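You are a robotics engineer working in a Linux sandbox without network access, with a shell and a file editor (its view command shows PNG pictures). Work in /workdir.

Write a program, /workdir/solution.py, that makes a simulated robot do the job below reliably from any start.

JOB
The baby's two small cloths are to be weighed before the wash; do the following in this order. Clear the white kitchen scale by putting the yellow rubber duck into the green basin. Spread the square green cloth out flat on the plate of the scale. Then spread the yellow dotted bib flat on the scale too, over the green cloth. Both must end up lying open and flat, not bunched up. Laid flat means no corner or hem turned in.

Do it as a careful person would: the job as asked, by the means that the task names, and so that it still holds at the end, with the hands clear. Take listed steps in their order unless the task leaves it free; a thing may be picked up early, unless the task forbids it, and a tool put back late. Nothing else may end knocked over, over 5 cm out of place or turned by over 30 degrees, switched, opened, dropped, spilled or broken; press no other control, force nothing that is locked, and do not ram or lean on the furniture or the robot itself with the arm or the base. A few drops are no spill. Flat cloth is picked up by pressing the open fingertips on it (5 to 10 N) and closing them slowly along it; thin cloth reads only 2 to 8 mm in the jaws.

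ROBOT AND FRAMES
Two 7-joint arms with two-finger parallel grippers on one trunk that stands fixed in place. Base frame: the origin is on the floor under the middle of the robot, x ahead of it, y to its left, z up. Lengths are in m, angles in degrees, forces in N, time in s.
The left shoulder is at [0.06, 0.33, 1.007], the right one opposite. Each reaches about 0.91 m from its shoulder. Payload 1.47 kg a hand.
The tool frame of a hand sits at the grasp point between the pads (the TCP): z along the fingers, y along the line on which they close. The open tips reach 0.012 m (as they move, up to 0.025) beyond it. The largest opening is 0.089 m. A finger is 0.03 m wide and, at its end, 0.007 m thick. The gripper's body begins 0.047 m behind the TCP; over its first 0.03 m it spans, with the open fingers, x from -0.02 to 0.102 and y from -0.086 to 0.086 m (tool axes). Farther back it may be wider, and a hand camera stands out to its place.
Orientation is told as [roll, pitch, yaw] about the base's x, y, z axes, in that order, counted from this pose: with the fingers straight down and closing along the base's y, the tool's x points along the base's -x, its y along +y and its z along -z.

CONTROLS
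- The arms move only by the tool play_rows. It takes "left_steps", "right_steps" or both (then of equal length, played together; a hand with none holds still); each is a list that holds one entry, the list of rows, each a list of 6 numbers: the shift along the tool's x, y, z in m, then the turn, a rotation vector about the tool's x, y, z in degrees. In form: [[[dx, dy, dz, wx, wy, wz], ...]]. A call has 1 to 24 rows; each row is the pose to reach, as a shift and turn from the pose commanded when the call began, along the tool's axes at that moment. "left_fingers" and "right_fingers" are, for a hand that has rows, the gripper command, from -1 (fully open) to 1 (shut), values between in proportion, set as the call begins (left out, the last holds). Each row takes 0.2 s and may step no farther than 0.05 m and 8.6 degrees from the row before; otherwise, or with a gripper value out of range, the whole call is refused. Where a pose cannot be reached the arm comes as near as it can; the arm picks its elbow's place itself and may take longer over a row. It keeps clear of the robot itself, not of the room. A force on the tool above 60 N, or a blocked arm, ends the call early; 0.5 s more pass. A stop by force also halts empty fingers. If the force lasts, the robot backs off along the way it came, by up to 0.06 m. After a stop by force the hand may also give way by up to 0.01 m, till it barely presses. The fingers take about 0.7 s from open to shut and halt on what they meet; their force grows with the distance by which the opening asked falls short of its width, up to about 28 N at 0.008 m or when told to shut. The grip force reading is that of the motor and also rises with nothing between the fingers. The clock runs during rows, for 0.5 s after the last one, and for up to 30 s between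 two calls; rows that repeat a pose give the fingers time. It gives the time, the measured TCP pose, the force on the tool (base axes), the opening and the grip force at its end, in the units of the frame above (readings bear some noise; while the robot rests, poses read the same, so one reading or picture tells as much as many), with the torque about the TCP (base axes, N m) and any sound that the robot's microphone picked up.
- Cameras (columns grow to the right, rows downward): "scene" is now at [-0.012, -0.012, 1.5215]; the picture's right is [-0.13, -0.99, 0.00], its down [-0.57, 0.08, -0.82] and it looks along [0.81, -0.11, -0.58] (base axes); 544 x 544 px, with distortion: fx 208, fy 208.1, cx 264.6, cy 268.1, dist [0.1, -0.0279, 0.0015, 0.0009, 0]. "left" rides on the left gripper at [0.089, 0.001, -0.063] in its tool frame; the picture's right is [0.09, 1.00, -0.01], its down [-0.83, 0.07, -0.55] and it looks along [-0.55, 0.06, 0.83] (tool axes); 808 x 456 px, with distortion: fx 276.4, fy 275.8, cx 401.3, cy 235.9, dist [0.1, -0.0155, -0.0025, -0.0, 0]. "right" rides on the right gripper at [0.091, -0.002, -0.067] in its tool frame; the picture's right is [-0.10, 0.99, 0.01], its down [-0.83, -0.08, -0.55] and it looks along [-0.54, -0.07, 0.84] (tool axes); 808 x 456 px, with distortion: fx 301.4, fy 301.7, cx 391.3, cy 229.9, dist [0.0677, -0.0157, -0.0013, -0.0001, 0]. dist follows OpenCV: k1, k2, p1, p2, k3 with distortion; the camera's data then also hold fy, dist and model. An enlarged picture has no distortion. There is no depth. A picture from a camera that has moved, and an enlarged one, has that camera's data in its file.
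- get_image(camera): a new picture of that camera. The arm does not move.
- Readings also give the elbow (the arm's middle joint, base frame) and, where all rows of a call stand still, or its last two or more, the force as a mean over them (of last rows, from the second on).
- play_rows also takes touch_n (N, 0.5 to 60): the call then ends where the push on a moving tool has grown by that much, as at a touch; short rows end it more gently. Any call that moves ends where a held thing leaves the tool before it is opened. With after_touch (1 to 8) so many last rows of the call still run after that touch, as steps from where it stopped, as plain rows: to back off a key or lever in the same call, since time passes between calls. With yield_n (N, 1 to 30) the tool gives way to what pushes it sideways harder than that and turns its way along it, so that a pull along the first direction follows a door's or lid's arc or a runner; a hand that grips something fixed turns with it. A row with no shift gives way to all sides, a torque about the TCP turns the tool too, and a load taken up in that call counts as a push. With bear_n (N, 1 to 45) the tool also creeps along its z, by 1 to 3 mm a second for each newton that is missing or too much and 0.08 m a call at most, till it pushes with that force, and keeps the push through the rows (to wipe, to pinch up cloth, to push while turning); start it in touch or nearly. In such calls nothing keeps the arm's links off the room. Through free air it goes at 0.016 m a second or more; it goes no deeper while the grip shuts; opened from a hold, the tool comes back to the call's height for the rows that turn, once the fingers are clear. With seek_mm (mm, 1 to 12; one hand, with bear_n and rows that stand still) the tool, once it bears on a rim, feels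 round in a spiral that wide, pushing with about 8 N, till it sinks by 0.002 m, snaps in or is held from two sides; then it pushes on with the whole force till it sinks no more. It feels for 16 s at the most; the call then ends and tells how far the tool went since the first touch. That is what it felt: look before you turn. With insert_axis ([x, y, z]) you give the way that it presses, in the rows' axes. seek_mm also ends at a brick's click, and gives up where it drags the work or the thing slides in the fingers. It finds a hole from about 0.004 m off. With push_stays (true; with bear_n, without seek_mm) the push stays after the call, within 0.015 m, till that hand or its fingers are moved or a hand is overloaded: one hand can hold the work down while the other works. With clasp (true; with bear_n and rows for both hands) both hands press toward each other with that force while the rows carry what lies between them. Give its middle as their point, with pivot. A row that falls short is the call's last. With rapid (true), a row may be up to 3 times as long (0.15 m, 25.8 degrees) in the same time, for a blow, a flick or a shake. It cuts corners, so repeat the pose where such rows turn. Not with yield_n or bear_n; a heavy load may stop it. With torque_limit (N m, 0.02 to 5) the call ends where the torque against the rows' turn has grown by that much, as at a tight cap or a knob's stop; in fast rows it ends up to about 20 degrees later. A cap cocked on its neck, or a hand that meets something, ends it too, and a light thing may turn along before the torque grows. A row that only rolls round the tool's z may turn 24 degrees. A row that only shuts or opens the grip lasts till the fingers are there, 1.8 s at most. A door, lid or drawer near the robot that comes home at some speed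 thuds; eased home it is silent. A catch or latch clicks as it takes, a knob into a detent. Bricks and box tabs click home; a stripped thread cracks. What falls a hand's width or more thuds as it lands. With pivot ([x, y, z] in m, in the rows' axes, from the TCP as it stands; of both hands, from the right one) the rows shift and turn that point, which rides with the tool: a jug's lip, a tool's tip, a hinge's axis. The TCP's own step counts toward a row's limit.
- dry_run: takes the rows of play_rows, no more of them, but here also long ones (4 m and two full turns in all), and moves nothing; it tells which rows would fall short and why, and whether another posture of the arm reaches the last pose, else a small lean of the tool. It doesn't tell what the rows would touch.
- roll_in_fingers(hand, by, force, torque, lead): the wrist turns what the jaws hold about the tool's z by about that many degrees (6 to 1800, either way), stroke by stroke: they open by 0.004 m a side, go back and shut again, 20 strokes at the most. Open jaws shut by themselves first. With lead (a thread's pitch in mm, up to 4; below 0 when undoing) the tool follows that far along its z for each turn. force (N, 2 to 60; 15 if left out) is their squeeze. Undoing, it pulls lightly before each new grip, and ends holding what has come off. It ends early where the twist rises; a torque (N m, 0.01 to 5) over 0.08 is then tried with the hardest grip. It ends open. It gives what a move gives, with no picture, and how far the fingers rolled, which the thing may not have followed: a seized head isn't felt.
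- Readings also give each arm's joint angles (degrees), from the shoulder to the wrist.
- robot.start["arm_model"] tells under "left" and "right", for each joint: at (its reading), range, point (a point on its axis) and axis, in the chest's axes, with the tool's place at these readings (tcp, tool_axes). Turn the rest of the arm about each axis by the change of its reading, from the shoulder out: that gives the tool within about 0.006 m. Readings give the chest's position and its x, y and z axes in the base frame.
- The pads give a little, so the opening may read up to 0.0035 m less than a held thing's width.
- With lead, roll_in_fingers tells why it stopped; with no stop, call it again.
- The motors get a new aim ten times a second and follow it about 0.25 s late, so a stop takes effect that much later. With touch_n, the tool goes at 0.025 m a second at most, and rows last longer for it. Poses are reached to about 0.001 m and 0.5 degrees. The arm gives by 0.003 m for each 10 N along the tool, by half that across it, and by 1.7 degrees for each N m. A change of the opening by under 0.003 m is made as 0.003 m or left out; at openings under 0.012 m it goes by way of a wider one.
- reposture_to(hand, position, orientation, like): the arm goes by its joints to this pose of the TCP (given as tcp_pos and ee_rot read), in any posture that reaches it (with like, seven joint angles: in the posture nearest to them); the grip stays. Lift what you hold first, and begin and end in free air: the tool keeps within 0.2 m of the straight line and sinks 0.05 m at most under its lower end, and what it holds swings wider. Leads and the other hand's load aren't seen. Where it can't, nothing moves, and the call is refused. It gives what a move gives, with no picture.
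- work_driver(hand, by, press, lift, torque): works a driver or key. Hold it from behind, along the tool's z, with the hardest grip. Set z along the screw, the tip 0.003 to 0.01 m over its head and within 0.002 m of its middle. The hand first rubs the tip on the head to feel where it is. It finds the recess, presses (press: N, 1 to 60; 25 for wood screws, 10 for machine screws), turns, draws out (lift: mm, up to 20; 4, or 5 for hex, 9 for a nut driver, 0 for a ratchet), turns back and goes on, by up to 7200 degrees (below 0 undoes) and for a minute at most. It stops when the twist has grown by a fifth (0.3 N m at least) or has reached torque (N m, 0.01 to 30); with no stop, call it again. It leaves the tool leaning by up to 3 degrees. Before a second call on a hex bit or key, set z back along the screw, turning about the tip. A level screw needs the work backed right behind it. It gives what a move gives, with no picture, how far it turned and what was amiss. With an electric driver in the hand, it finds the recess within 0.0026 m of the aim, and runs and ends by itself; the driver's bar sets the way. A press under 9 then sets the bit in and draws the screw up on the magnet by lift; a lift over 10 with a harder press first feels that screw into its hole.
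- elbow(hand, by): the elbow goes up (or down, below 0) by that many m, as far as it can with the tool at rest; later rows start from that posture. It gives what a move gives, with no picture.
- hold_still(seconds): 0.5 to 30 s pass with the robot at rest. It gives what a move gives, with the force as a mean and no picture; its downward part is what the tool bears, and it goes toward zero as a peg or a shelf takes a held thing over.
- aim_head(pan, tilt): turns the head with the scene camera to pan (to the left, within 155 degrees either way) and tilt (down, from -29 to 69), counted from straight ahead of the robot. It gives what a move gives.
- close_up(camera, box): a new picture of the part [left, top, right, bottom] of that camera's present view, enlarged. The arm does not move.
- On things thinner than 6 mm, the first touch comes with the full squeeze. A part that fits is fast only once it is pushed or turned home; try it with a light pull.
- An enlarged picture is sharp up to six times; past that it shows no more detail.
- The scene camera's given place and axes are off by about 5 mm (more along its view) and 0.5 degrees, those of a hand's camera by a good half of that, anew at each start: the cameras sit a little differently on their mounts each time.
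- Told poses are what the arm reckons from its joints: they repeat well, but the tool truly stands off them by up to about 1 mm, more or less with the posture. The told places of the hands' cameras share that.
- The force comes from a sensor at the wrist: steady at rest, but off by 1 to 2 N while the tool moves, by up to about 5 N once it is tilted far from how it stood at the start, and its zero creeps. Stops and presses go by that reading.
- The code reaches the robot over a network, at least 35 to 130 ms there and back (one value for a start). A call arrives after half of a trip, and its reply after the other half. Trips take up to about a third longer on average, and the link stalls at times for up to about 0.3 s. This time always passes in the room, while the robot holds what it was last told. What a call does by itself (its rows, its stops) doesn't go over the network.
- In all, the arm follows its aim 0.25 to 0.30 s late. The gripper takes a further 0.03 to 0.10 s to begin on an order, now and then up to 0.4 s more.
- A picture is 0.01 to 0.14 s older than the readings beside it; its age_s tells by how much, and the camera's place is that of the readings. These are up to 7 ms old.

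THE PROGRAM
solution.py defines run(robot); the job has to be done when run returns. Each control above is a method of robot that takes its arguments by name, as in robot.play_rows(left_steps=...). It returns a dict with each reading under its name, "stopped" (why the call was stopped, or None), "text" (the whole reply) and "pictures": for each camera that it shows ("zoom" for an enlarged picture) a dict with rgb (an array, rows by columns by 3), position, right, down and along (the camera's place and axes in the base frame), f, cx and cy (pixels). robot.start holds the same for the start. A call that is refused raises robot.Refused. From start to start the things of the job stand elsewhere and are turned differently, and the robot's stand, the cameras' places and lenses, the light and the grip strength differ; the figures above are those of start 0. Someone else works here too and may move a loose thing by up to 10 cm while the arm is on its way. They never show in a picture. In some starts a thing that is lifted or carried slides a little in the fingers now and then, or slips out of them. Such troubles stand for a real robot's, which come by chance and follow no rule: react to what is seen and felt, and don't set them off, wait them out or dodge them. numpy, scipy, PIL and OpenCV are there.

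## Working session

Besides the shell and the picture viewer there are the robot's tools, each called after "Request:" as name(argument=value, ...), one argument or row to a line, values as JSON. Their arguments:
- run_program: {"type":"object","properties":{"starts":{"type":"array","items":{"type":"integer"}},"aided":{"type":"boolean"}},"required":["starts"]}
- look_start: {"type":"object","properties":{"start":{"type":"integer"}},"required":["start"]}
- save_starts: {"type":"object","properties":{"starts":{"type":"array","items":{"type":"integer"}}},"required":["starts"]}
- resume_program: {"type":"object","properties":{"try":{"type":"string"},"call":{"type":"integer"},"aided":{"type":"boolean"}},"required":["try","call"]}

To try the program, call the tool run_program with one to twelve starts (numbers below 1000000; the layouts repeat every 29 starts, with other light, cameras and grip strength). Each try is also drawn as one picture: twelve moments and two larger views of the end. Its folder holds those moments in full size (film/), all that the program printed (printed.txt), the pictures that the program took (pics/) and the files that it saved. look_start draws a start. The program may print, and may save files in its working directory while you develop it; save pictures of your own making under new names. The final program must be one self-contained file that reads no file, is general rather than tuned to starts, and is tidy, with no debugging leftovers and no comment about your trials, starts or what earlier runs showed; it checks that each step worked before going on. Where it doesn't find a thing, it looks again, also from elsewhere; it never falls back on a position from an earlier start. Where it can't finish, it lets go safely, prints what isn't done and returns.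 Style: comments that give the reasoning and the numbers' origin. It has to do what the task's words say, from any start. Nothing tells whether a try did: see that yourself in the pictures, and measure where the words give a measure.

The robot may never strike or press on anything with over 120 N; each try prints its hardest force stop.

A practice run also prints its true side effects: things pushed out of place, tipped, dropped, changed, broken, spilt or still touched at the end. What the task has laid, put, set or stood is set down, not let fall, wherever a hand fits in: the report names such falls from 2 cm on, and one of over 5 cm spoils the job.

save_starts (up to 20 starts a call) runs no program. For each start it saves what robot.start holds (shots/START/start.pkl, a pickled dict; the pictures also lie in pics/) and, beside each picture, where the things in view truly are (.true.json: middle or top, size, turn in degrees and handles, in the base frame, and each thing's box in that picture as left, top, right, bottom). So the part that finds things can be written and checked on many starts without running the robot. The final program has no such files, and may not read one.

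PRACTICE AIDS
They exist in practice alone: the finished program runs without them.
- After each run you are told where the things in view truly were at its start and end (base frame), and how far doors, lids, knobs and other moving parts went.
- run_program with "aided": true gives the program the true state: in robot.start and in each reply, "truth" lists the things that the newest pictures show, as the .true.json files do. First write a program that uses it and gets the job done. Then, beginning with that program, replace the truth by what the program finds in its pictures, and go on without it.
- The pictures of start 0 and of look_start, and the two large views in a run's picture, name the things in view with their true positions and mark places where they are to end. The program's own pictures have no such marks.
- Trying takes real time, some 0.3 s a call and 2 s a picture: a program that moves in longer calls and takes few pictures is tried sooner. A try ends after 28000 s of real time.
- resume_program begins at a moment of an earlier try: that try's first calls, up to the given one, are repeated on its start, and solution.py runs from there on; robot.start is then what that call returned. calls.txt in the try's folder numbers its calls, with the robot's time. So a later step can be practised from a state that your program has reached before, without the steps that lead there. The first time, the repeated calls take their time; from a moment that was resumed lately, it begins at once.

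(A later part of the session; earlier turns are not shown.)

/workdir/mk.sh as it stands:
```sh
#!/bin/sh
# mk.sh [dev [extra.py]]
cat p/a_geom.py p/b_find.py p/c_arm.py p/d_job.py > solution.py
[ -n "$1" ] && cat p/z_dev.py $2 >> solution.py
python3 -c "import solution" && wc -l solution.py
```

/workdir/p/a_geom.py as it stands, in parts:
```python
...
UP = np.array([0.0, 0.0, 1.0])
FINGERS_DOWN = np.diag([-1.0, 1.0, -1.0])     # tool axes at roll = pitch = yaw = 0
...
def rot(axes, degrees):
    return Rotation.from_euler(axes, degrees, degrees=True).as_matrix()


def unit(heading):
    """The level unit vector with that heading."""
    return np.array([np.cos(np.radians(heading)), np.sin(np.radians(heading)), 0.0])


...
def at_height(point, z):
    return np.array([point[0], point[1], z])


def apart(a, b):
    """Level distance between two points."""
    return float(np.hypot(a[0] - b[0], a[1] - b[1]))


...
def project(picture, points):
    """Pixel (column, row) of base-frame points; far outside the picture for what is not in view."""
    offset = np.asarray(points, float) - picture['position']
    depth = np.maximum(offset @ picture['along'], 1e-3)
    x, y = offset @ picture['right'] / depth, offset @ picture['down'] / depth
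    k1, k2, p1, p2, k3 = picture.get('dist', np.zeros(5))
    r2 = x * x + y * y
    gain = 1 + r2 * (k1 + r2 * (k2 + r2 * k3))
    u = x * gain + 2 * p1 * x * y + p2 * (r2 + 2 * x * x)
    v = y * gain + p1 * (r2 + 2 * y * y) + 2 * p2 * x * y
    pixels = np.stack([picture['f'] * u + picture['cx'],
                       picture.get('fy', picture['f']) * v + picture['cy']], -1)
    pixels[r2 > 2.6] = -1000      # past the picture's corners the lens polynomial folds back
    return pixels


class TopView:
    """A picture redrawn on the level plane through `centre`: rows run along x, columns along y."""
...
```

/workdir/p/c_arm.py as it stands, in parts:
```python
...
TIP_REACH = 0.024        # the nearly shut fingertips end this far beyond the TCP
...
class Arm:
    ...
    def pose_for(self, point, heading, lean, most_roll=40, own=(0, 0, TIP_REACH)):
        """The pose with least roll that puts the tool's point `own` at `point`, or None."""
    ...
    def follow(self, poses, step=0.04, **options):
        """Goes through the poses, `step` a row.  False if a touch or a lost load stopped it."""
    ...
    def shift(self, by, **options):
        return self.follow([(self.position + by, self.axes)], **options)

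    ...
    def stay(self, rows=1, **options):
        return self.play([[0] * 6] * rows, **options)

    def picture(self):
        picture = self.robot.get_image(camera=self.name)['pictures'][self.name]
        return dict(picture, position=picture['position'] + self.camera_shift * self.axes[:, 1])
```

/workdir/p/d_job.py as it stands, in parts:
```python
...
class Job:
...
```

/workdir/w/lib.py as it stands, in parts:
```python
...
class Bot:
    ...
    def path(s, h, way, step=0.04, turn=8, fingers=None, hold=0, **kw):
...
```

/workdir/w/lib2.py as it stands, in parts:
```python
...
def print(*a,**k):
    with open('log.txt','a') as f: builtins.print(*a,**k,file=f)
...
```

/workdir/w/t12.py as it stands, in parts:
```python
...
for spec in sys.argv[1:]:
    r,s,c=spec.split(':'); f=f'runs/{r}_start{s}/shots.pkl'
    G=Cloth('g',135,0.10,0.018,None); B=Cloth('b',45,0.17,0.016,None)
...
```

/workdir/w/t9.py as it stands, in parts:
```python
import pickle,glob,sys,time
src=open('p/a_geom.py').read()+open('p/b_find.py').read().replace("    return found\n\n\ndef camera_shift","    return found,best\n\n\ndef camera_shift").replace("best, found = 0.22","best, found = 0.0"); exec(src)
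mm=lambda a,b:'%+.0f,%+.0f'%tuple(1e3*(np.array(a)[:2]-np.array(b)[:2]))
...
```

Request:
run_program(
  starts=[0,4,9,10,14,16,17,18],
  aided=true,
)

```text
start 0: the program ran to its end; ended at 379 s after 209 calls; force stops 0; side effects: none; picture: runs/013_start0/film.png
truly, at the start (base frame, m): rubber duck middle [0.662, 0.027, 0.828], turned -77.0 degrees; drip basin middle [0.655, -0.223, 0.823], turned 75.0 degrees; wiping cloth middle [0.848, 0.011, 0.778], its own corners [[0.786, 0.085, 0.778], [0.777, -0.047, 0.778], [0.907, -0.061, 0.78], [0.917, 0.071, 0.778]], 100% lying open; kitchen scale pan top [0.662, 0.027, 0.792], turned -77.0 degrees; baby bib middle [0.85, 0.174, 0.778], its own corners [[0.787, 0.225, 0.778], [0.793, 0.123, 0.778], [0.917, 0.125, 0.778], [0.911, 0.227, 0.778]], 100% lying open; kitchen scale tare button middle [0.576, -0.046, 0.793], slid to -0.0 (shut 0.0, open 0.002)
truly, at the end (base frame, m): rubber duck middle [0.654, -0.215, 0.815], turned -77.0 degrees; drip basin middle [0.655, -0.223, 0.823], turned 75.0 degrees; wiping cloth middle [0.669, 0.023, 0.795], its own corners [[0.59, 0.079, 0.795], [0.615, -0.051, 0.795], [0.744, -0.031, 0.797], [0.721, 0.099, 0.795]], 100% lying open; kitchen scale pan top [0.662, 0.027, 0.792], turned -77.0 degrees; baby bib middle [0.659, 0.024, 0.801], its own corners [[0.588, 0.064, 0.8], [0.611, -0.035, 0.8], [0.733, -0.014, 0.801], [0.709, 0.084, 0.801]], 100% lying open
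truly, parts that move: kitchen scale tare button slides from 0 (shut) to 2 (open) mm: -0 at the start, -0 to -0 on the way, -0 at the end; roller heater switch turns from 0 (shut) to 18 (open) degrees: -0 at the start, -0 to -0 on the way, -0 at the end; baby clothes washer timer turns from 0 (shut) to 270 (open) degrees: 0 at the start, 0 to 0 on the way, 0 at the end; baby clothes washer lid turns from 0 (shut) to 100 (open) degrees: -0 at the start, -0 to -0 on the way, -0 at the end; top right drawer unit drawer slides from 0 (shut) to 474 (open) mm: 0 at the start, 0 to 0 on the way, 0 at the end; second right drawer unit drawer slides from 0 (shut) to 474 (open) mm: 0 at the start, 0 to 0 on the way, 0 at the end; ultrasonic cleaner start button slides from 0 (shut) to 4 (open) mm: -0 at the start, -0 to -0 on the way, -0 at the end; ultrasonic cleaner lid turns from 0 (shut) to 100 (open) degrees: -0 at the start, -0 to -0 on the way, -0 at the end

start 4: the program ran to its end; ended at 189 s after 97 calls; force stops 0; side effects: none; picture: runs/013_start4/film.png
truly, at the start (base frame, m): rubber duck middle [0.619, 0.073, 0.806], turned -88.0 degrees; drip basin middle [0.633, -0.187, 0.801], turned -69.0 degrees; wiping cloth middle [0.792, 0.071, 0.757], its own corners [[0.725, 0.137, 0.756], [0.728, 0.008, 0.757], [0.856, 0.006, 0.759], [0.854, 0.136, 0.757]], 100% lying open; kitchen scale pan top [0.619, 0.073, 0.771], turned -88.0 degrees; baby bib middle [0.779, 0.231, 0.757], its own corners [[0.712, 0.275, 0.757], [0.728, 0.176, 0.757], [0.849, 0.188, 0.756], [0.834, 0.287, 0.756]], 100% lying open; kitchen scale tare button middle [0.523, 0.019, 0.772], slid to -0.0 (shut 0.0, open 0.002); kitchen scale middle [0.602, 0.073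, 0.762], turned -88.0 degrees
truly, at the end (base frame, m): rubber duck middle [0.632, -0.181, 0.793], turned -88.0 degrees; drip basin middle [0.633, -0.187, 0.801], turned -69.0 degrees; wiping cloth middle [0.619, 0.071, 0.774], its own corners [[0.553, 0.139, 0.773], [0.553, 0.009, 0.774], [0.682, 0.005, 0.776], [0.682, 0.134, 0.774]], 100% lying open; kitchen scale pan top [0.619, 0.073, 0.771], turned -88.0 degrees; baby bib middle [0.612, 0.069, 0.779], its own corners [[0.556, 0.125, 0.779], [0.551, 0.025, 0.778], [0.672, 0.013, 0.779], [0.677, 0.113, 0.779]], 100% lying open; teething ring middle [0.726, 0.473, 0.76]
truly, parts that move: kitchen scale tare button slides from 0 (shut) to 2 (open) mm: -0 at the start, -0 to -0 on the way, -0 at the end; roller heater switch turns from 0 (shut) to 18 (open) degrees: -0 at the start, -0 to -0 on the way, -0 at the end; baby clothes washer timer turns from 0 (shut) to 270 (open) degrees: 0 at the start, 0 to 0 on the way, 0 at the end; baby clothes washer lid turns from 0 (shut) to 100 (open) degrees: -0 at the start, -0 to -0 on the way, -0 at the end; top right drawer unit drawer slides from 0 (shut) to 465 (open) mm: 0 at the start, 0 to 0 on the way, 0 at the end; second right drawer unit drawer slides from 0 (shut) to 465 (open) mm: 0 at the start, 0 to 0 on the way, 0 at the end; third right drawer unit drawer slides from 0 (shut) to 465 (open) mm: 0 at the start, 0 to 0 on the way, 0 at the end; ultrasonic cleaner start button slides from 0 (shut) to 4 (open) mm: -0 at the start, -0 to -0 on the way, -0 at the end

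start 9: the program ran to its end; ended at 245 s after 135 calls; force stops 0; side effects: none; picture: runs/013_start9/film.png
truly, at the start (base frame, m): rubber duck middle [0.599, -0.046, 0.803], turned -77.0 degrees; drip basin middle [0.597, -0.302, 0.798], turned -106.0 degrees; wiping cloth middle [0.792, -0.048, 0.754], its own corners [[0.732, 0.024, 0.754], [0.723, -0.105, 0.755], [0.85, -0.118, 0.756], [0.859, 0.01, 0.754]], 100% lying open; kitchen scale pan top [0.599, -0.046, 0.768], turned -77.0 degrees; baby bib middle [0.794, 0.111, 0.754], its own corners [[0.732, 0.16, 0.754], [0.738, 0.061, 0.754], [0.859, 0.063, 0.754], [0.853, 0.162, 0.754]], 100% lying open; kitchen scale tare button middle [0.517, -0.118, 0.769], slid to -0.0 (shut 0.0, open 0.002); kitchen scale middle [0.583, -0.05, 0.76], turned -77.0 degrees
truly, at the end (base frame, m): rubber duck middle [0.596, -0.296, 0.79], turned -77.0 degrees; drip basin middle [0.597, -0.302, 0.798], turned -106.0 degrees; wiping cloth middle [0.589, 0.161, 0.757], its own corners [[0.507, 0.191, 0.754], [0.554, 0.159, 0.754], [0.659, 0.114, 0.755], [0.622, 0.234, 0.754]], 78% lying open; kitchen scale pan top [0.599, -0.046, 0.768], turned -77.0 degrees; baby bib middle [0.594, 0.156, 0.762], its own corners [[0.524, 0.187, 0.76], [0.554, 0.1, 0.754], [0.665, 0.123, 0.759], [0.64, 0.216, 0.758]], 100% lying open; kitchen scale tare button middle [0.517, -0.118, 0.769], slid to -0.0 (shut 0.0, open 0.002); baby clothes washer timer middle [0.774, -0.344, 0.789], turned to 0.0 degrees (shut 0.0, open 270.0)
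truly, parts that move: kitchen scale tare button slides from 0 (shut) to 2 (open) mm: -0 at the start, -0 to -0 on the way, -0 at the end; baby clothes washer timer turns from 0 (shut) to 270 (open) degrees: 0 at the start, 0 to 0 on the way, 0 at the end; roller heater switch turns from 0 (shut) to 18 (open) degrees: -0 at the start, -0 to -0 on the way, -0 at the end; baby clothes washer lid turns from 0 (shut) to 100 (open) degrees: -0 at the start, -0 to -0 on the way, -0 at the end; top right drawer unit drawer slides from 0 (shut) to 462 (open) mm: 0 at the start, 0 to 0 on the way, 0 at the end; second right drawer unit drawer slides from 0 (shut) to 462 (open) mm: 0 at the start, 0 to 0 on the way, 0 at the end; third right drawer unit drawer slides from 0 (shut) to 462 (open) mm: 0 at the start, 0 to 0 on the way, 0 at the end; ultrasonic cleaner start button slides from 0 (shut) to 4 (open) mm: -0 at the start, -0 to -0 on the way, -0 at the end

start 10: the program ran to its end; ended at 612 s after 360 calls; force stops 0; side effects: none; picture: runs/013_start10/film.png
truly, at the start (base frame, m): rubber duck middle [0.482, 0.062, 0.819], turned -66.0 degrees; drip basin middle [0.521, -0.191, 0.813], turned -75.0 degrees; wiping cloth middle [0.669, 0.068, 0.769], its own corners [[0.601, 0.135, 0.769], [0.603, 0.005, 0.769], [0.733, 0.003, 0.771], [0.731, 0.133, 0.769]], 100% lying open; kitchen scale pan top [0.482, 0.062, 0.783], turned -66.0 degrees; baby bib middle [0.656, 0.229, 0.769], its own corners [[0.589, 0.274, 0.769], [0.604, 0.174, 0.769], [0.726, 0.186, 0.769], [0.711, 0.286, 0.769]], 100% lying open; kitchen scale middle [0.466, 0.056, 0.774], turned -66.0 degrees; kitchen scale tare button middle [0.413, -0.025, 0.784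], slid to -0.0 (shut 0.0, open 0.002); heated roller middle [0.672, 0.325, 0.794], turned -93.0 degrees
truly, at the end (base frame, m): rubber duck middle [0.525, -0.183, 0.805], turned -97.0 degrees; drip basin middle [0.522, -0.191, 0.813], turned -75.0 degrees; wiping cloth middle [0.487, 0.286, 0.771], its own corners [[0.398, 0.31, 0.769], [0.451, 0.244, 0.768], [0.572, 0.256, 0.771], [0.487, 0.34, 0.769]], 88% lying open; kitchen scale pan top [0.482, 0.062, 0.783], turned -66.0 degrees; baby bib middle [0.478, 0.272, 0.776], its own corners [[0.403, 0.301, 0.774], [0.442, 0.212, 0.773], [0.553, 0.244, 0.774], [0.517, 0.334, 0.785]], 100% lying open; teething ring middle [0.603, 0.473, 0.772]; heated roller middle [0.681, 0.405, 0.794], turned -85.0 degrees; heated roller middle [0.672, 0.325, 0.794], turned -93.0 degrees; folded glasses middle [0.619, 0.608, 0.785], turned -85.0 degrees; baby clothes washer timer middle [0.676, -0.232, 0.804], turned to 0.0 degrees (shut 0.0, open 270.0); ultrasonic cleaner start button middle [0.702, 0.573, 0.796], slid to -0.0 (shut 0.0, open 0.004); heated roller middle [0.782, 0.419, 0.846], turned -85.0 degrees; heated roller middle [0.789, 0.348, 0.846], turned -85.0 degrees
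truly, parts that move: kitchen scale tare button slides from 0 (shut) to 2 (open) mm: -0 at the start, -0 to -0 on the way, -0 at the end; ultrasonic cleaner start button slides from 0 (shut) to 4 (open) mm: -0 at the start, -0 to -0 on the way, -0 at the end; baby clothes washer timer turns from 0 (shut) to 270 (open) degrees: 0 at the start, 0 to 0 on the way, 0 at the end; roller heater switch turns from 0 (shut) to 18 (open) degrees: -0 at the start, -0 to -0 on the way, -0 at the end; baby clothes washer lid turns from 0 (shut) to 100 (open) degrees: -0 at the start, -0 to -0 on the way, -0 at the end; top right drawer unit drawer slides from 0 (shut) to 468 (open) mm: 0 at the start, 0 to 0 on the way, 0 at the end; second right drawer unit drawer slides from 0 (shut) to 468 (open) mm: 0 at the start, 0 to 0 on the way, 0 at the end

start 14: the program ran to its end; ended at 261 s after 125 calls; force stops 0; side effects: none; picture: runs/013_start14/film.png
truly, at the start (base frame, m): rubber duck middle [0.675, 0.02, 0.835], turned -90.0 degrees; drip basin middle [0.654, -0.231, 0.829], turned -78.0 degrees; wiping cloth middle [0.846, -0.028, 0.784], its own corners [[0.792, 0.052, 0.784], [0.769, -0.079, 0.784], [0.898, -0.106, 0.786], [0.922, 0.024, 0.784]], 100% lying open; kitchen scale pan top [0.675, 0.02, 0.799], turned -90.0 degrees; baby bib middle [0.866, 0.135, 0.784], its own corners [[0.808, 0.193, 0.784], [0.803, 0.09, 0.784], [0.928, 0.078, 0.784], [0.932, 0.181, 0.784]], 100% lying open; kitchen scale tare button middle [0.574, -0.032, 0.8], slid to -0.0 (shut 0.0, open 0.002)
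truly, at the end (base frame, m): rubber duck middle [0.651, -0.223, 0.821], turned -91.0 degrees; drip basin middle [0.654, -0.231, 0.829], turned -78.0 degrees; wiping cloth middle [0.679, 0.017, 0.802], its own corners [[0.612, 0.087, 0.802], [0.61, -0.046, 0.802], [0.742, -0.052, 0.804], [0.744, 0.081, 0.802]], 100% lying open; kitchen scale pan top [0.675, 0.02, 0.799], turned -90.0 degrees; baby bib middle [0.666, 0.016, 0.807], its own corners [[0.606, 0.072, 0.806], [0.605, -0.031, 0.806], [0.73, -0.038, 0.807], [0.73, 0.065, 0.807]], 100% lying open
truly, parts that move: kitchen scale tare button slides from 0 (shut) to 2 (open) mm: -0 at the start, -0 to -0 on the way, -0 at the end; roller heater switch turns from 0 (shut) to 18 (open) degrees: -0 at the start, -0 to -0 on the way, -0 at the end; baby clothes washer lid turns from 0 (shut) to 100 (open) degrees: -0 at the start, -0 to -0 on the way, -0 at the end; baby clothes washer timer turns from 0 (shut) to 270 (open) degrees: 0 at the start, 0 to 0 on the way, 0 at the end; top right drawer unit drawer slides from 0 (shut) to 478 (open) mm: 0 at the start, 0 to 0 on the way, 0 at the end; second right drawer unit drawer slides from 0 (shut) to 478 (open) mm: 0 at the start, 0 to 0 on the way, 0 at the end; ultrasonic cleaner start button slides from 0 (shut) to 4 (open) mm: -0 at the start, -0 to -0 on the way, -0 at the end; ultrasonic cleaner lid turns from 0 (shut) to 100 (open) degrees: -0 at the start, -0 to -0 on the way, -0 at the end

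start 16: the program ran to its end; ended at 298 s after 163 calls; force stops 0; side effects: none; picture: runs/013_start16/film.png
truly, at the start (base frame, m): rubber duck middle [0.527, -0.023, 0.797], turned -92.0 degrees; drip basin middle [0.55, -0.242, 0.792], turned -103.0 degrees; wiping cloth middle [0.695, -0.025, 0.749], its own corners [[0.632, 0.044, 0.749], [0.628, -0.083, 0.749], [0.754, -0.091, 0.751], [0.759, 0.036, 0.749]], 100% lying open; kitchen scale pan top [0.527, -0.023, 0.763], turned -92.0 degrees; baby bib middle [0.691, 0.133, 0.749], its own corners [[0.628, 0.18, 0.749], [0.638, 0.082, 0.749], [0.757, 0.088, 0.749], [0.747, 0.185, 0.749]], 100% lying open; kitchen scale tare button middle [0.429, -0.071, 0.764], slid to -0.0 (shut 0.0, open 0.002); kitchen scale middle [0.51, -0.023, 0.754], turned -92.0 degrees
truly, at the end (base frame, m): rubber duck middle [0.547, -0.237, 0.784], turned -94.0 degrees; drip basin middle [0.55, -0.242, 0.792], turned -103.0 degrees; wiping cloth middle [0.538, -0.023, 0.765], its own corners [[0.469, 0.038, 0.765], [0.478, -0.089, 0.766], [0.604, -0.083, 0.768], [0.595, 0.043, 0.765]], 100% lying open; kitchen scale pan top [0.527, -0.023, 0.763], turned -92.0 degrees; baby bib middle [0.516, -0.027, 0.771], its own corners [[0.462, 0.03, 0.769], [0.454, -0.068, 0.769], [0.573, -0.083, 0.771], [0.58, 0.015, 0.771]], 100% lying open; teething ring middle [0.652, 0.373, 0.752]; folded glasses middle [0.674, 0.504, 0.765], turned -88.0 degrees; baby clothes washer timer middle [0.687, -0.318, 0.783], turned to 0.0 degrees (shut 0.0, open 270.0); heated roller middle [0.724, 0.303, 0.774], turned -88.0 degrees; ultrasonic cleaner start button middle [0.752, 0.466, 0.775], slid to -0.0 (shut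 0.0, open 0.004); kitchen scale tare button middle [0.429, -0.071, 0.764], slid to -0.0 (shut 0.0, open 0.002); measuring jug middle [0.656, 0.706, 0.813], turned -88.0 degrees; baby clothes washer lid middle [0.831, -0.312, 0.986], turned to -0.0 degrees (shut 0.0, open 100.0); heated roller middle [0.727, 0.238, 0.774], turned -88.0 degrees
truly, parts that move: kitchen scale tare button slides from 0 (shut) to 2 (open) mm: -0 at the start, -0 to -0 on the way, -0 at the end; ultrasonic cleaner start button slides from 0 (shut) to 4 (open) mm: -0 at the start, -0 to -0 on the way, -0 at the end; baby clothes washer timer turns from 0 (shut) to 270 (open) degrees: 0 at the start, 0 to 0 on the way, 0 at the end; baby clothes washer lid turns from 0 (shut) to 100 (open) degrees: -0 at the start, -0 to -0 on the way, -0 at the end; roller heater switch turns from 0 (shut) to 18 (open) degrees: -0 at the start, -0 to -0 on the way, -0 at the end; top right drawer unit drawer slides from 0 (shut) to 457 (open) mm: 0 at the start, 0 to 0 on the way, 0 at the end; second right drawer unit drawer slides from 0 (shut) to 457 (open) mm: 0 at the start, 0 to 0 on the way, 0 at the end; third right drawer unit drawer slides from 0 (shut) to 457 (open) mm: 0 at the start, 0 to 0 on the way, 0 at the end

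start 17: the program ran to its end; ended at 184 s after 98 calls; force stops 0; side effects: none; picture: runs/013_start17/film.png
truly, at the start (base frame, m): rubber duck middle [0.612, 0.177, 0.826], turned -94.0 degrees; drip basin middle [0.61, -0.062, 0.821], turned -95.0 degrees; wiping cloth middle [0.797, 0.18, 0.776], its own corners [[0.729, 0.249, 0.776], [0.73, 0.117, 0.776], [0.861, 0.113, 0.778], [0.86, 0.245, 0.776]], 100% lying open; kitchen scale pan top [0.612, 0.177, 0.79], turned -94.0 degrees; baby bib middle [0.786, 0.343, 0.776], its own corners [[0.719, 0.389, 0.776], [0.733, 0.288, 0.776], [0.857, 0.299, 0.776], [0.842, 0.4, 0.776]], 100% lying open; kitchen scale tare button middle [0.509, 0.131, 0.791], slid to -0.0 (shut 0.0, open 0.002); kitchen scale middle [0.595, 0.178, 0.781], turned -94.0 degrees
truly, at the end (base frame, m): rubber duck middle [0.609, -0.055, 0.813], turned -93.0 degrees; drip basin middle [0.61, -0.062, 0.821], turned -95.0 degrees; wiping cloth middle [0.618, 0.175, 0.793], its own corners [[0.558, 0.25, 0.793], [0.545, 0.119, 0.793], [0.675, 0.102, 0.795], [0.689, 0.233, 0.793]], 100% lying open; kitchen scale pan top [0.612, 0.177, 0.79], turned -94.0 degrees; baby bib middle [0.599, 0.17, 0.799], its own corners [[0.546, 0.232, 0.797], [0.533, 0.131, 0.796], [0.655, 0.109, 0.798], [0.667, 0.21, 0.798]], 100% lying open; kitchen scale tare button middle [0.509, 0.131, 0.791], slid to -0.0 (shut 0.0, open 0.002); kitchen scale middle [0.595, 0.178, 0.781], turned -94.0 degrees; heated roller middle [0.772, 0.441, 0.801], turned -116.0 degrees
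truly, parts that move: kitchen scale tare button slides from 0 (shut) to 2 (open) mm: -0 at the start, -0 to -0 on the way, -0 at the end; roller heater switch turns from 0 (shut) to 18 (open) degrees: -0 at the start, -0 to -0 on the way, -0 at the end; baby clothes washer timer turns from 0 (shut) to 270 (open) degrees: 0 at the start, 0 to 0 on the way, 0 at the end; baby clothes washer lid turns from 0 (shut) to 100 (open) degrees: -0 at the start, -0 to -0 on the way, -0 at the end; top right drawer unit drawer slides from 0 (shut) to 473 (open) mm: 0 at the start, 0 to 0 on the way, 0 at the end; second right drawer unit drawer slides from 0 (shut) to 473 (open) mm: 0 at the start, 0 to 0 on the way, 0 at the end

start 18: the program ran to its end; ended at 180 s after 97 calls; force stops 0; side effects: none; picture: runs/013_start18/film.png
truly, at the start (base frame, m): rubber duck middle [0.509, 0.143, 0.808], turned -76.0 degrees; drip basin middle [0.512, -0.12, 0.803], turned -83.0 degrees; wiping cloth middle [0.694, 0.13, 0.759], its own corners [[0.629, 0.199, 0.759], [0.626, 0.069, 0.759], [0.756, 0.062, 0.761], [0.758, 0.192, 0.759]], 100% lying open; kitchen scale pan top [0.509, 0.143, 0.773], turned -76.0 degrees; baby bib middle [0.687, 0.291, 0.759], its own corners [[0.622, 0.337, 0.759], [0.633, 0.237, 0.759], [0.756, 0.245, 0.759], [0.744, 0.345, 0.759]], 100% lying open; kitchen scale tare button middle [0.427, 0.069, 0.774], slid to -0.0 (shut 0.0, open 0.002); kitchen scale middle [0.493, 0.139, 0.764], turned -76.0 degrees
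truly, at the end (base frame, m): rubber duck middle [0.509, -0.115, 0.795], turned -75.0 degrees; drip basin middle [0.512, -0.12, 0.803], turned -83.0 degrees; wiping cloth middle [0.511, 0.139, 0.776], its own corners [[0.432, 0.192, 0.776], [0.459, 0.065, 0.776], [0.586, 0.088, 0.778], [0.56, 0.215, 0.776]], 100% lying open; kitchen scale pan top [0.509, 0.143, 0.773], turned -76.0 degrees; baby bib middle [0.502, 0.136, 0.782], its own corners [[0.433, 0.177, 0.781], [0.453, 0.079, 0.78], [0.573, 0.096, 0.781], [0.554, 0.194, 0.781]], 100% lying open; heated roller middle [0.678, 0.399, 0.784], turned -36.0 degrees; teething ring middle [0.643, 0.536, 0.762]; kitchen scale middle [0.493, 0.139, 0.764], turned -76.0 degrees; heated roller middle [0.718, 0.465, 0.784], turned -87.0 degrees; kitchen scale tare button middle [0.427, 0.069, 0.774], slid to -0.0 (shut 0.0, open 0.002); folded glasses middle [0.664, 0.67, 0.775], turned -87.0 degrees; baby clothes washer timer middle [0.691, -0.171, 0.794], turned to 0.0 degrees (shut 0.0, open 270.0)
truly, parts that move: kitchen scale tare button slides from 0 (shut) to 2 (open) mm: -0 at the start, -0 to -0 on the way, -0 at the end; baby clothes washer timer turns from 0 (shut) to 270 (open) degrees: 0 at the start, 0 to 0 on the way, 0 at the end; roller heater switch turns from 0 (shut) to 18 (open) degrees: -0 at the start, -0 to -0 on the way, -0 at the end; baby clothes washer lid turns from 0 (shut) to 100 (open) degrees: -0 at the start, -0 to -0 on the way, -0 at the end; top right drawer unit drawer slides from 0 (shut) to 467 (open) mm: 0 at the start, 0 to 0 on the way, 0 at the end; second right drawer unit drawer slides from 0 (shut) to 467 (open) mm: 0 at the start, 0 to 0 on the way, 0 at the end; ultrasonic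 cleaner start button slides from 0 (shut) to 4 (open) mm: -0 at the start, -0 to -0 on the way, -0 at the end
```

```bash
cd /workdir && python3 w/lg.py 013
```

```text
0: dz+2 D G B slide G slide<- w25.9> G p<l-5 w3.5> #73g:g3/1.0/t7/2,-5 B p<l2 w4.6> #87b:g5/1.0/t13/-6,-3 OK | #93b:g15/1.0/t13/-6,-3 p<l-77 w0.0> #102b:g5/1.0/t13/-6,-17 p<l12 w0.0> #111b:g4/1.0/t12/6,-17 p<l12 w0.0> #120b:g4/1.0/t12/18,-16 p<l12 w0.0> #129b:g4/1.0/t11/30,-16 p<l11 w0.0> #138b:g6/1.0/t12/44,-17 p<l10 w0.0> #147b:g8/1.0/t11/55,-16 p<l11 w0.0> #156b:g10/1.0/t11/67,-16 p<l10 w0.0> #165b:g10/1.0/t11/79,-16 p<l10 w4.6> B #183g:g10/1.0/t7/72,-19 p<l5 w3.5> #194g:g2/1.0/t7/5,-4 B p<l10 w4.6> #208b:g3/1.0/t12/-2,-2 OK |
10: dz+2 Dslip d- D G p<l0 w3.6> #69g:g16/0.99/t19/-3,0 p #77g:g2/1.0/t7/3,2 B p<l7 w4.4> #91b:g30/0.85/t29/-0,-2 p #99b:g30/0.86/t29/-2,-11 p #107b:g25/0.9/t25/-4,-1 p #115b:g24/0.91/t23/-5,-8 BAD | #121b:g25/0.91/t23/-5,-8 p<l109 w0.0> #130b:g24/0.9/t23/-6,2 p<l-155 w2.4> B #146g:g4/1.0/t7/7,10 B p<l10 w4.4> #160b:g14/0.98/t14/-3,-4 p #168b:g13/0.99/t13/-3,-11 p #176b:g20/1.0/t11/-2,-4 p #184b:g18/1.0/t11/-3,-0 BAD | #190b:g18/1.0/t11/-3,-0 p<l-76 w2.4> B #205g:g3/1.0/t6/12,19 p<l22 w4.0> #216g:g3/1.0/t7/5,2 B p<l27 w4.4> #230b:g12/1.0/t13/-2,-4 p #238b:g20/0.99/t13/-2,-8 p #246b:g15/1.0/t11/-2,-12 p #254b:g6/1.0/t11/-2,-13 OK | #260b:g6/1.0/t11/-2,-13 p<l19 w0.0> #269b:g7/1.0/t11/8,-15 p<l19 w0.0> #278b:g7/1.0/t12/18,-16 p<l19 w0.0> #287b:g6/1.0/t12/29,-17 p<l18 w0.0> #296b:g6/1.0/t12/40,-19(G0.99) p<l17 w0.0> #305b:g7/1.0/t11/50,-20 p<l17 w0.0> #314b:g8/1.0/t10/60,-21 p<l15 w0.0> #323b:g12/1.0/t10/71,-23 p<l106 w0.0> #332b:g15/1.0/t11/79,-12 p<l10 w7.2> #344b:g10/0.98/t5/82,186(G0.85) p #352b:g4/1.0/t3/83,194(G0.88) UNF a thing lies beyond the reach of the arms
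14: dz+3 D G B slide G slide<- w25.6> G p<l-11 w3.6> #73g:g2/1.0/t7/7,-3 B p<l-5 w4.4> #87b:g3/1.0/t12/-7,-2 OK | #93b:g3/1.0/t12/-7,-2 p<l-3 w3.6> B #110g:g2/1.0/t6/2,-2 B p<l5 w4.4> #124b:g2/1.0/t12/-7,-3 OK |
16: dz+2 d- D G p<l-3 w5.0> #54g:g2/1.0/t6/-1,-2 B p<l5 w4.7> #68b:g3/1.0/t11/-7,-2 OK | #74b:g3/1.0/t11/-7,-2 p<l-7 w0.0> #83b:g2/1.0/t11/9,-2 p<l-7 w0.0> #92b:g3/1.0/t10/23,-3 p<l-7 w0.0> #101b:g5/1.0/t10/39,-4 p<l-7 w0.0> #110b:g8/1.0/t10/54,-5 p<l-6 w0.0> #119b:g9/1.0/t10/70,-6 p<l-6 w2.9> B #137g:g9/1.0/t6/68,-5 p<l-94 w4.3> #148g:g2/1.0/t6/9,1 B p<l-1 w4.7> #162b:g4/1.0/t11/-10,-4 OK |
17: dz+2 D G p<l0 w3.6> #46g:g2/1.0/t7/7,-1 B p<l7 w4.4> #60b:g2/1.0/t11/-8,-4 OK | #66b:g2/1.0/t11/-8,-4 p<l-7 w1.2> B #83g:g1/1.0/t7/5,-1 B p<l8 w4.8> #97b:g2/1.0/t12/-11,-7 OK |
18: dz+2 D G p<l-2 w4.2> #46g:g3/1.0/t7/4,-4 B p<l5 w4.6> #60b:g2/1.0/t12/-7,-1 OK | #66b:g2/1.0/t12/-7,-1 p<l10 w1.1> B #82g:g2/1.0/t7/-0,-3 B p<l26 w4.9> #96b:g2/1.0/t12/-7,-5 OK |
4: dz+1 D G p<l0 w4.7> #46g:g2/1.0/t6/3,-2 B p<l8 w4.4> #60b:g2/1.0/t12/-4,-8 OK | #66b:g2/1.0/t12/-4,-8 p<l-9 w2.9> B #82g:g2/1.0/t6/-2,-1 B p<l3 w4.4> #96b:g2/1.0/t11/-5,-4 OK |
9: dz+3 D G p<r-5 w4.3> #48g:g5/1.0/t7/-4,-2 B p<l2 w8.1> #62b:g20/0.93/t26/1,-2 p #70b:g17/0.98/t23/0,1 p #78b:g15/0.98/t22/1,-2 p #86b:g14/0.99/t21/1,-3 BAD | #92b:g15/0.99/t21/1,-3 p<l-76 w0.0> #101b:g15/0.99/t20/0,-12 p<l12 w3.5> #113b:g6/1.0/t7/42,198(G0.78) UNF the green cloth is nowhere to be seen
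```

```bash
cd /workdir && cat w/pk.py; cat > w/tv.py <<'E'
# tv.py cols run:start:call,call... -> rectified top views around the pan (far side up)
import sys,glob,pickle; sys.path.insert(0,'.')
exec(open('p/a_geom.py').read())
from PIL import Image
ims=[]; cols=int(sys.argv[1])
for spec in sys.argv[2:]:
    r,s,c=spec.split(':')
    for n,p,t,tag in pickle.load(open(f'runs/{r}_start{s}/shots.pkl','rb')):
        if n not in c.split(','): continue
        pan=np.array(t['kitchen scale pan']['top'])
        d=p['position']+p['along']*0.25
        if apart(d,pan)>0.13: pan=at_height(t['baby bib']['centre'],pan[2]-0.017)
        v=TopView(p,at_height(pan,pan[2]+0.007),0.11,0.001); im=np.ascontiguousarray(v.rgb.clip(0,255).astype(np.uint8)[::-1,::-1])
        cv2.putText(im,f'{s}#{n}',(3,14),0,0.45,(255,0,0),1); ims.append(im)
while len(ims)%cols: ims.append(ims[0]*0)
Image.fromarray(np.vstack([np.hstack(ims[i:i+cols]) for i in range(0,len(ims),cols)])).save('w/o.png')
E
python3 w/tv.py 6 013:10:69,91,99,107,115,160,168,176,184,230,238,254 013:9:50,62,70,78,86,101
```

```text
import sys,pickle,cv2,numpy as np
# pk.py cols W run:start:n1,n2  (or tag name, with optional slice tag/2/6)
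cols,W=int(sys.argv[1]),int(sys.argv[2]); ims=[]
for a in sys.argv[3:]:
    run,s,tags=a.split(':'); L=pickle.load(open(f'runs/{run}_start{s}/shots.pkl','rb'))
    for t in tags.split(','):
        t,*sl=t.split('/')
        for x in [x for x in L if t in(x[0],x[3])][slice(*map(int,sl)) if sl else slice(None)]:
            i=x[1]['rgb'][...,::-1]
            if i.shape[1]==808: i=i[40:300,275:535] if x[3]=='look_at' else i[:,176:632]
            i=cv2.resize(i,(W,W),interpolation=cv2.INTER_AREA)
            cv2.putText(i,f'{s} #{x[0]}',(3,12),0,0.42,(0,0,0),3);cv2.putText(i,f'{s} #{x[0]}',(3,12),0,0.42,(0,255,255),1); ims.append(i)
ims+=[ims[0]*0]*(-len(ims)%cols)
cv2.imwrite('w/o.png',np.vstack([np.hstack(ims[k:k+cols]) for k in range(0,len(ims),cols)]))
```

View /workdir/w/o.png

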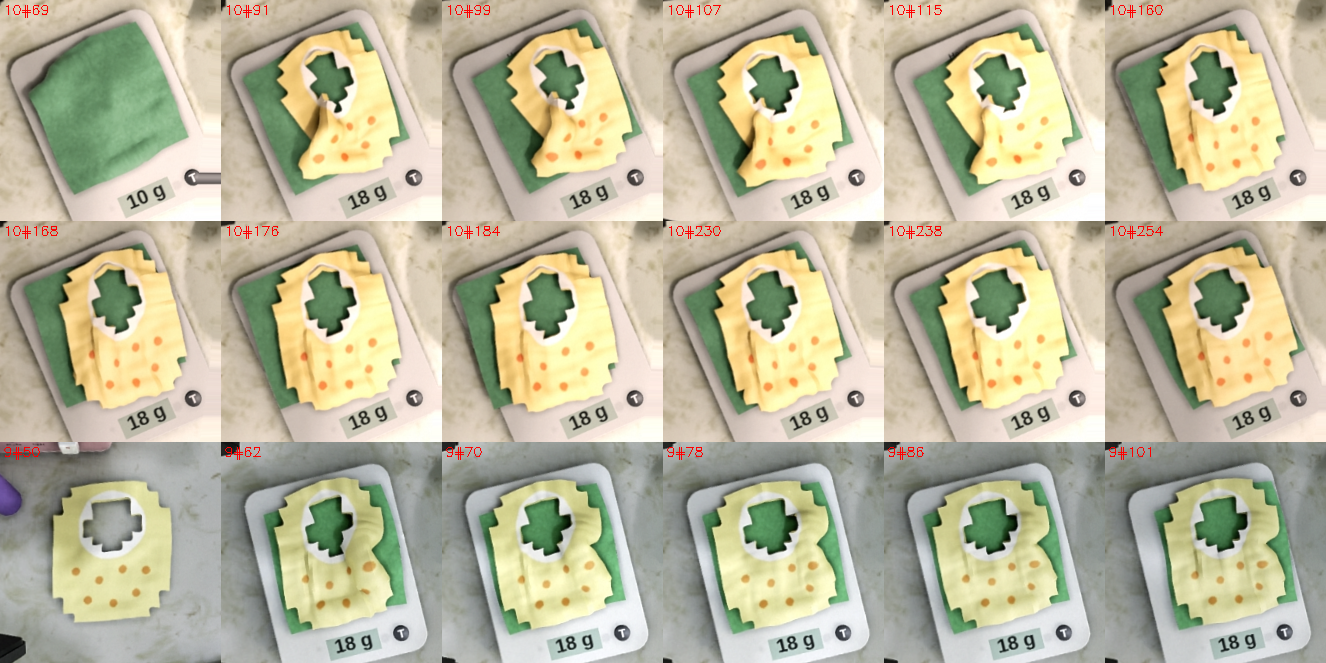

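```bash
cd /workdir && f(){ awk -v a=$2 -v b=$3 '$1>=a && $1<=b' runs/013_start$1/log.txt | sed -E 's/\[-?[0-9]+(, -?[0-9]+){6}\]//' | cut -c1-150; echo; }; f 10 79 90; f 9 50 61; f 18 53 59; sed -n 78,84p runs/013_start10/calls.txt | cut -c1-120
```

```text
 79  126.8 look_at bib -> mid [0.657 0.230 0.770] worst 1 edges 7:0.3 97:0.1 -173:0.0 -83:0.3 TRUE wipi open 1.0 top 7 e 3,2 TRUE baby open 1.0 top -1
 79  126.8 plan_lay ([0.586 0.221 0.770],7,0.1445,0.0003165) -> (left,[0.597 0.223 0.792])
 80  129.5    . l 8 [0.5978, 0.2236, 0.827] [0.0, 0.0, 97.2] [-0.1, 0.3, 0.2] 0.034 0.1  
 82  132.8    . l 17 [0.5976, 0.2228, 0.794] [-0.1, 0.0, 97.1] [-0.1, 0.0, 1.4] 0.034 0.4  stopped in row 13 (left hand): the force on the tool change
 83  134.2    . l 4 [0.5989, 0.2228, 0.7926] [-0.5, 0.1, 97.2] [-0.1, 0.5, 6.2] 0.0344 0.7  
 83  134.2 press_on bib -> True 
 84  135.4    . l 1 [0.5996, 0.2228, 0.7936] [-0.4, 0.2, 97.2] [0.7, 0.2, 7.0] 0.0048 22.9  
 85  140.8    . l 24 [0.5652, 0.1157, 0.947] [0.1, -0.4, 110.9] [-0.2, 0.1, 0.3] 0.0044 23.6  
 86  141.9    . l 2 [0.5508, 0.0962, 0.9473] [0.2, -0.2, 113.5] [-0.2, -0.2, 0.2] 0.0044 23.0  
 87  146.3    . l 19 [0.4354, 0.0444, 0.8306] [0.3, -0.2, 113.9] [-0.1, -0.2, 0.4] 0.0044 23.1  
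 88  147.5    . l 1 [0.4358, 0.044, 0.8309] [0.3, -0.2, 113.9] [-0.1, -0.1, 0.4] 0.0416 0.0  
 89  148.9    . l 3 [0.4359, 0.0443, 0.8707] [0.3, -0.2, 113.9] [-0.3, 0.2, 0.2] 0.0416 0.2  
 89  148.9 lay bib -> None 
 90  150.7    . l 6 [0.474, 0.1223, 0.9491] [-0.3, 21.0, 89.9] [-0.6, 0.1, 0.5] 0.0888 0.1  

 50   95.0 look_at bib -> mid [0.798 0.110 0.756] worst 0 edges 2:0.1 92:0.0 -178:0.1 -88:0.3 TRUE wipi open 1.0 top 7 e -4,-2 TRUE baby open 1.0 top 
 50   95.0 plan_lay ([0.729 0.107 0.756],2,0.1382,0.0001148) -> (left,[0.741 0.108 0.778])
 51   97.6    . l 7 [0.7413, 0.109, 0.8126] [-0.9, -0.2, 92.4] [0.0, 0.3, 0.4] 0.0336 0.1  
 53  100.9    . l 17 [0.7405, 0.1084, 0.7794] [-0.9, -0.3, 92.4] [0.2, 0.2, 1.4] 0.0336 0.3  stopped in row 14 (left hand): the force on the tool chan
 54  102.3    . l 4 [0.7421, 0.1085, 0.7782] [-1.3, -0.1, 92.4] [0.2, -0.3, 5.5] 0.0339 0.6  
 54  102.3 press_on bib -> True 
 55  107.9    . l 1 [0.7426, 0.1081, 0.779] [-1.3, -0.3, 92.3] [0.5, -0.1, 6.6] 0.0081 13.1  
 56  113.2    . l 24 [0.6941, 0.0022, 0.9256] [-7.0, 0.1, 101.5] [-0.2, 0.5, -0.5] 0.0081 12.0  
 57  114.4    . l 3 [0.67, -0.027, 0.9268] [-4.4, -0.2, 104.0] [-0.2, 0.3, -0.1] 0.0081 11.4  
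 58  118.6    . l 18 [0.5559, -0.0572, 0.8158] [-0.1, 0.3, 104.0] [0.0, 0.3, -0.4] 0.0081 12.0  
 59  119.8    . l 1 [0.5556, -0.0568, 0.8155] [-0.1, 0.2, 104.0] [0.0, 0.2, -0.3] 0.042 0.1  
 60  121.0    . l 3 [0.5561, -0.0564, 0.8554] [-0.1, 0.3, 104.1] [0.0, 0.1, -0.5] 0.042 0.0  
 60  121.0 lay bib -> None 
 61  123.5    . l 6 [0.5935, 0.0121, 0.9352] [-0.3, 20.9, 89.8] [0.0, 0.0, -0.2] 0.0887 0.2  

 53   93.5    . l 1 [0.6332, 0.284, 0.7833] [-0.6, 0.3, 95.3] [1.5, -0.1, 5.9] 0.0046 27.7  
 54   98.9    . l 24 [0.5968, 0.1819, 0.9363] [0.2, -0.3, 102.8] [-0.3, -0.1, -0.1] 0.0046 27.8  
 55  100.0    . l 2 [0.5821, 0.1628, 0.9361] [0.3, -0.2, 104.2] [-0.1, 0.2, -0.6] 0.0046 27.8  
 56  104.4    . l 19 [0.4619, 0.1315, 0.8214] [-0.2, 0.0, 104.1] [-0.2, -0.2, -0.1] 0.0046 27.6  
 57  105.7    . l 1 [0.4619, 0.1314, 0.8215] [-0.2, 0.0, 104.1] [-0.3, -0.2, 0.0] 0.0426 0.0  
 58  106.9    . l 3 [0.4624, 0.1312, 0.8617] [-0.2, 0.1, 104.1] [-0.3, 0.2, -0.1] 0.0426 0.1  
 58  106.9 lay bib -> None 
 59  108.7    . l 6 [0.5035, 0.2019, 0.94] [-0.1, 21.0, 89.8] [-0.3, -0.4, -0.2] 0.0889 0.0  

78 126.8 s play_rows
79 126.8 s get_image
80 129.5 s play_rows
81 129.6 s get_image
82 132.8 s play_rows
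83 134.2 s play_rows
84 135.4 s play_rows
```

```bash
cd /workdir && sed -n 54,56p runs/013_start9/calls.txt; grep -h "find_scale\|survey" runs/013_start10/log.txt | head -3 | cut -c1-150; for s in 0 4 9 10 14 16 17 18; do echo -n "$s: "; grep -A1 "press_on .* True" runs/013_start$s/log.txt | grep " \. " | head -3 | sed -E 's/\[-?[0-9]+(, -?[0-9]+){6}\]//' | awk '{printf "%s %s %s %s %s %s | ", $4,$12,$13,$14,$15,$16}'; echo; done
cat > w/x3.py <<'E'
def snap(robot, point, half=0.13):
    whole = robot.get_image(camera='scene')['pictures']['scene'] if not hasattr(snap, 'w') else snap.w; snap.w = whole
    c = project(whole, np.array([point]))[0]; r = half / np.linalg.norm(point - whole['position']) * whole['f']
    return robot.close_up(camera='scene', box=[int(c[0]-r), int(c[1]-r), int(c[0]+r), int(c[1]+r)])
def experiment(robot, log, T):
    j = Job(robot); arm = j.left; robot.get_image(camera='scene')
    pan = np.array([0.482, 0.062, 0.783]); h = 24; bed = pan[2] + 0.008; hang = 0.1445 + 0.005 - 0.034
    # side view with the right hand
    r = j.right; ax = rot('z', -90 + h - 10) @ rot('y', 85) @ FINGERS_DOWN
    r.follow([(pan + 0.03 * unit(h) - 0.2 * unit(h + 80) + 0.13 * UP + 0.05 * UP, rot('z', h + 80) @ rot('y', -25) @ rot('z', 180) @ FINGERS_DOWN)])
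    grip = arm.position - TIP_REACH * UP; inward = unit(7); high = bed + hang + 0.022
    arm.follow([arm.pose_for(p, 7, 0) for p in (grip + 0.005 * inward + 0.04 * UP, at_height(grip + 0.05 * inward, high))], step=0.013)
    snap(robot, arm.position - 0.08 * UP)
    ahead = unit(h); hem = at_height(pan - 0.004 * ahead, bed) + ahead * 0.072
    for along, up in [(0.012, high - bed), (0.008, hang + 0.012), (-0.008, hang), (-0.025, hang - 0.015), (0.015 - hang, 0.04)]:
        arm.follow([arm.pose_for(hem + ahead * along + UP * up, h, 0)], step=0.011)
        snap(robot, pan + 0.05 * UP); r.picture()
    arm.follow([arm.pose_for(hem - ahead * hang + UP * 0.017, h, 0)], step=0.011); arm.stay(opening=0.042); arm.shift(0.1 * UP); snap(robot, pan + 0.05 * UP)
E
./mk.sh dev w/x3.py
```

```text
54 102.3 s play_rows
55 107.9 s play_rows
56 113.2 s play_rows
 10   11.7 find_scale [0.453 0.047 0.785] -> ([0.465 0.057 0.785],23.74,1.002,[0.481 0.064 0.785],[0.413 -0.023 0.785]) 
 13   18.3 survey  -> [0.483 0.057 0.818] counter 0.7679 shift 0.0021 [0.766, 0.86]
 56   83.6 find_scale [0.451 0.054 0.785] -> ([0.463 0.057 0.785],23.78,1.002,[0.479 0.064 0.785],[0.411 -0.023 0.785]) 
0: l [0.8, 0.2, 6.1] 0.0038 27.8 | l [1.3, 0.0, 7.4] 0.0053 28.2 | l [-0.3, -0.2, 2.4] 0.0 22.7 | 
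4: l [-0.6, -0.2, 5.5] 0.0057 5.8 | l [1.4, 0.4, 6.0] 0.0044 27.9 | l [0.2, 0.1, 3.4] 0.006 3.1 | 
9: r [0.3, -0.3, 5.6] 0.0049 19.1 | l [0.5, -0.1, 6.6] 0.0081 13.1 | l [-0.5, 0.3, 3.8] 0.0887 1.4 | 
10: l [1.0, -0.8, 5.4] 0.004 22.5 | l [-0.6, 0.6, 3.9] 0.0848 1.1 | l [0.7, 0.2, 7.0] 0.0048 22.9 | 
14: l [1.0, -0.2, 5.2] 0.0072 3.1 | l [1.1, 0.0, 6.3] 0.0044 27.5 | l [-0.8, 0.2, 2.2] 0.004 7.1 | 
16: l [0.9, 0.3, 6.2] 0.0058 16.3 | l [1.2, 0.0, 5.9] 0.0047 24.8 | l [0.3, 0.4, 2.1] 0.0 20.1 | 
17: l [0.3, -0.1, 6.2] 0.0068 4.5 | l [1.5, 0.0, 6.2] 0.0048 23.1 | l [0.0, -0.1, 2.5] 0.0012 22.8 | 
18: l [1.2, -0.6, 6.4] 0.0042 27.9 | l [1.5, -0.1, 5.9] 0.0046 27.7 | l [0.2, 0.0, 2.8] 0.0015 28.3 | 
1105 solution.py
```

Request:
resume_program(
  try="013_start10",
  call=84,
  aided=true,
)

```text
start 10: the program ran to its end; ended at 156 s after 24 calls; force stops 0; side effects: none; picture: runs/014_start10/film.png
truly, at the start (base frame, m): rubber duck middle [0.482, 0.062, 0.819], turned -66.0 degrees; drip basin middle [0.521, -0.191, 0.813], turned -75.0 degrees; wiping cloth middle [0.669, 0.068, 0.769], its own corners [[0.601, 0.135, 0.769], [0.603, 0.005, 0.769], [0.733, 0.003, 0.771], [0.731, 0.133, 0.769]], 100% lying open; kitchen scale pan top [0.482, 0.062, 0.783], turned -66.0 degrees; baby bib middle [0.656, 0.229, 0.769], its own corners [[0.589, 0.274, 0.769], [0.604, 0.174, 0.769], [0.726, 0.186, 0.769], [0.711, 0.286, 0.769]], 100% lying open; kitchen scale middle [0.466, 0.056, 0.774], turned -66.0 degrees; kitchen scale tare button middle [0.413, -0.025, 0.784], slid to -0.0 (shut 0.0, open 0.002); heated roller middle [0.672, 0.325, 0.794], turned -93.0 degrees
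truly, at the end (base frame, m): rubber duck middle [0.525, -0.183, 0.805], turned -97.0 degrees; drip basin middle [0.522, -0.191, 0.813], turned -75.0 degrees; wiping cloth middle [0.486, 0.065, 0.786], its own corners [[0.396, 0.096, 0.786], [0.453, -0.019, 0.786], [0.571, 0.034, 0.788], [0.514, 0.15, 0.786]], 100% lying open; kitchen scale pan top [0.482, 0.062, 0.783], turned -66.0 degrees; baby bib middle [0.483, 0.053, 0.794], its own corners [[0.424, 0.084, 0.793], [0.44, -0.001, 0.791], [0.556, 0.031, 0.791], [0.515, 0.114, 0.791]], 88% lying open; kitchen scale middle [0.466, 0.056, 0.774], turned -66.0 degrees; kitchen scale tare button middle [0.413, -0.025, 0.784], slid to -0.0 (shut 0.0, open 0.002); baby clothes washer timer middle [0.676, -0.232, 0.804], turned to 0.0 degrees (shut 0.0, open 270.0); baby clothes washer lid middle [0.823, -0.218, 1.012], turned to -0.0 degrees (shut 0.0, open 100.0); baby clothes washer middle [0.826, -0.218, 0.887], turned -85.0 degrees; heated roller middle [0.672, 0.325, 0.794], turned -93.0 degrees; roller heater switch middle [0.754, 0.279, 0.796], turned to -0.0 degrees (shut 0.0, open 18.0); top right drawer unit drawer middle [0.599, -0.187, 0.551], slid to 0.0 (shut 0.0, open 0.468); heated roller middle [0.796, 0.278, 0.846], turned -85.0 degrees
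truly, parts that move: kitchen scale tare button slides from 0 (shut) to 2 (open) mm: -0 at the start, -0 to -0 on the way, -0 at the end; ultrasonic cleaner start button slides from 0 (shut) to 4 (open) mm: -0 at the start, -0 to -0 on the way, -0 at the end; baby clothes washer timer turns from 0 (shut) to 270 (open) degrees: 0 at the start, 0 to 0 on the way, 0 at the end; roller heater switch turns from 0 (shut) to 18 (open) degrees: -0 at the start, -0 to -0 on the way, -0 at the end; baby clothes washer lid turns from 0 (shut) to 100 (open) degrees: -0 at the start, -0 to -0 on the way, -0 at the end; top right drawer unit drawer slides from 0 (shut) to 468 (open) mm: 0 at the start, 0 to 0 on the way, 0 at the end; second right drawer unit drawer slides from 0 (shut) to 468 (open) mm: 0 at the start, 0 to 0 on the way, 0 at the end
```

```bash
cd /workdir && cat > w/all.py <<'E'
import sys,pickle,cv2,numpy as np,glob
# all.py cols W [skip] : all shots of the newest run
cols,W=int(sys.argv[1]),int(sys.argv[2]); f=sorted(glob.glob('runs/*/shots.pkl'))[-1]; ims=[]; print(f)
for x in pickle.load(open(f,'rb'))[int(sys.argv[3]):]:
    i=x[1]['rgb'][...,::-1]
    if i.shape[1]==808: i=i[60:400,234:574]
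    i=cv2.resize(i,(W,W),interpolation=cv2.INTER_AREA); cv2.putText(i,f'#{x[0]}',(3,12),0,0.42,(0,0,255),1); ims.append(i)
ims+=[ims[0]*0]*(-len(ims)%cols)
cv2.imwrite('w/o.png',np.vstack([np.hstack(ims[k:k+cols]) for k in range(0,len(ims),cols)]))
E
python3 w/all.py 4 300 2
```

```text
runs/014_start10/shots.pkl
```

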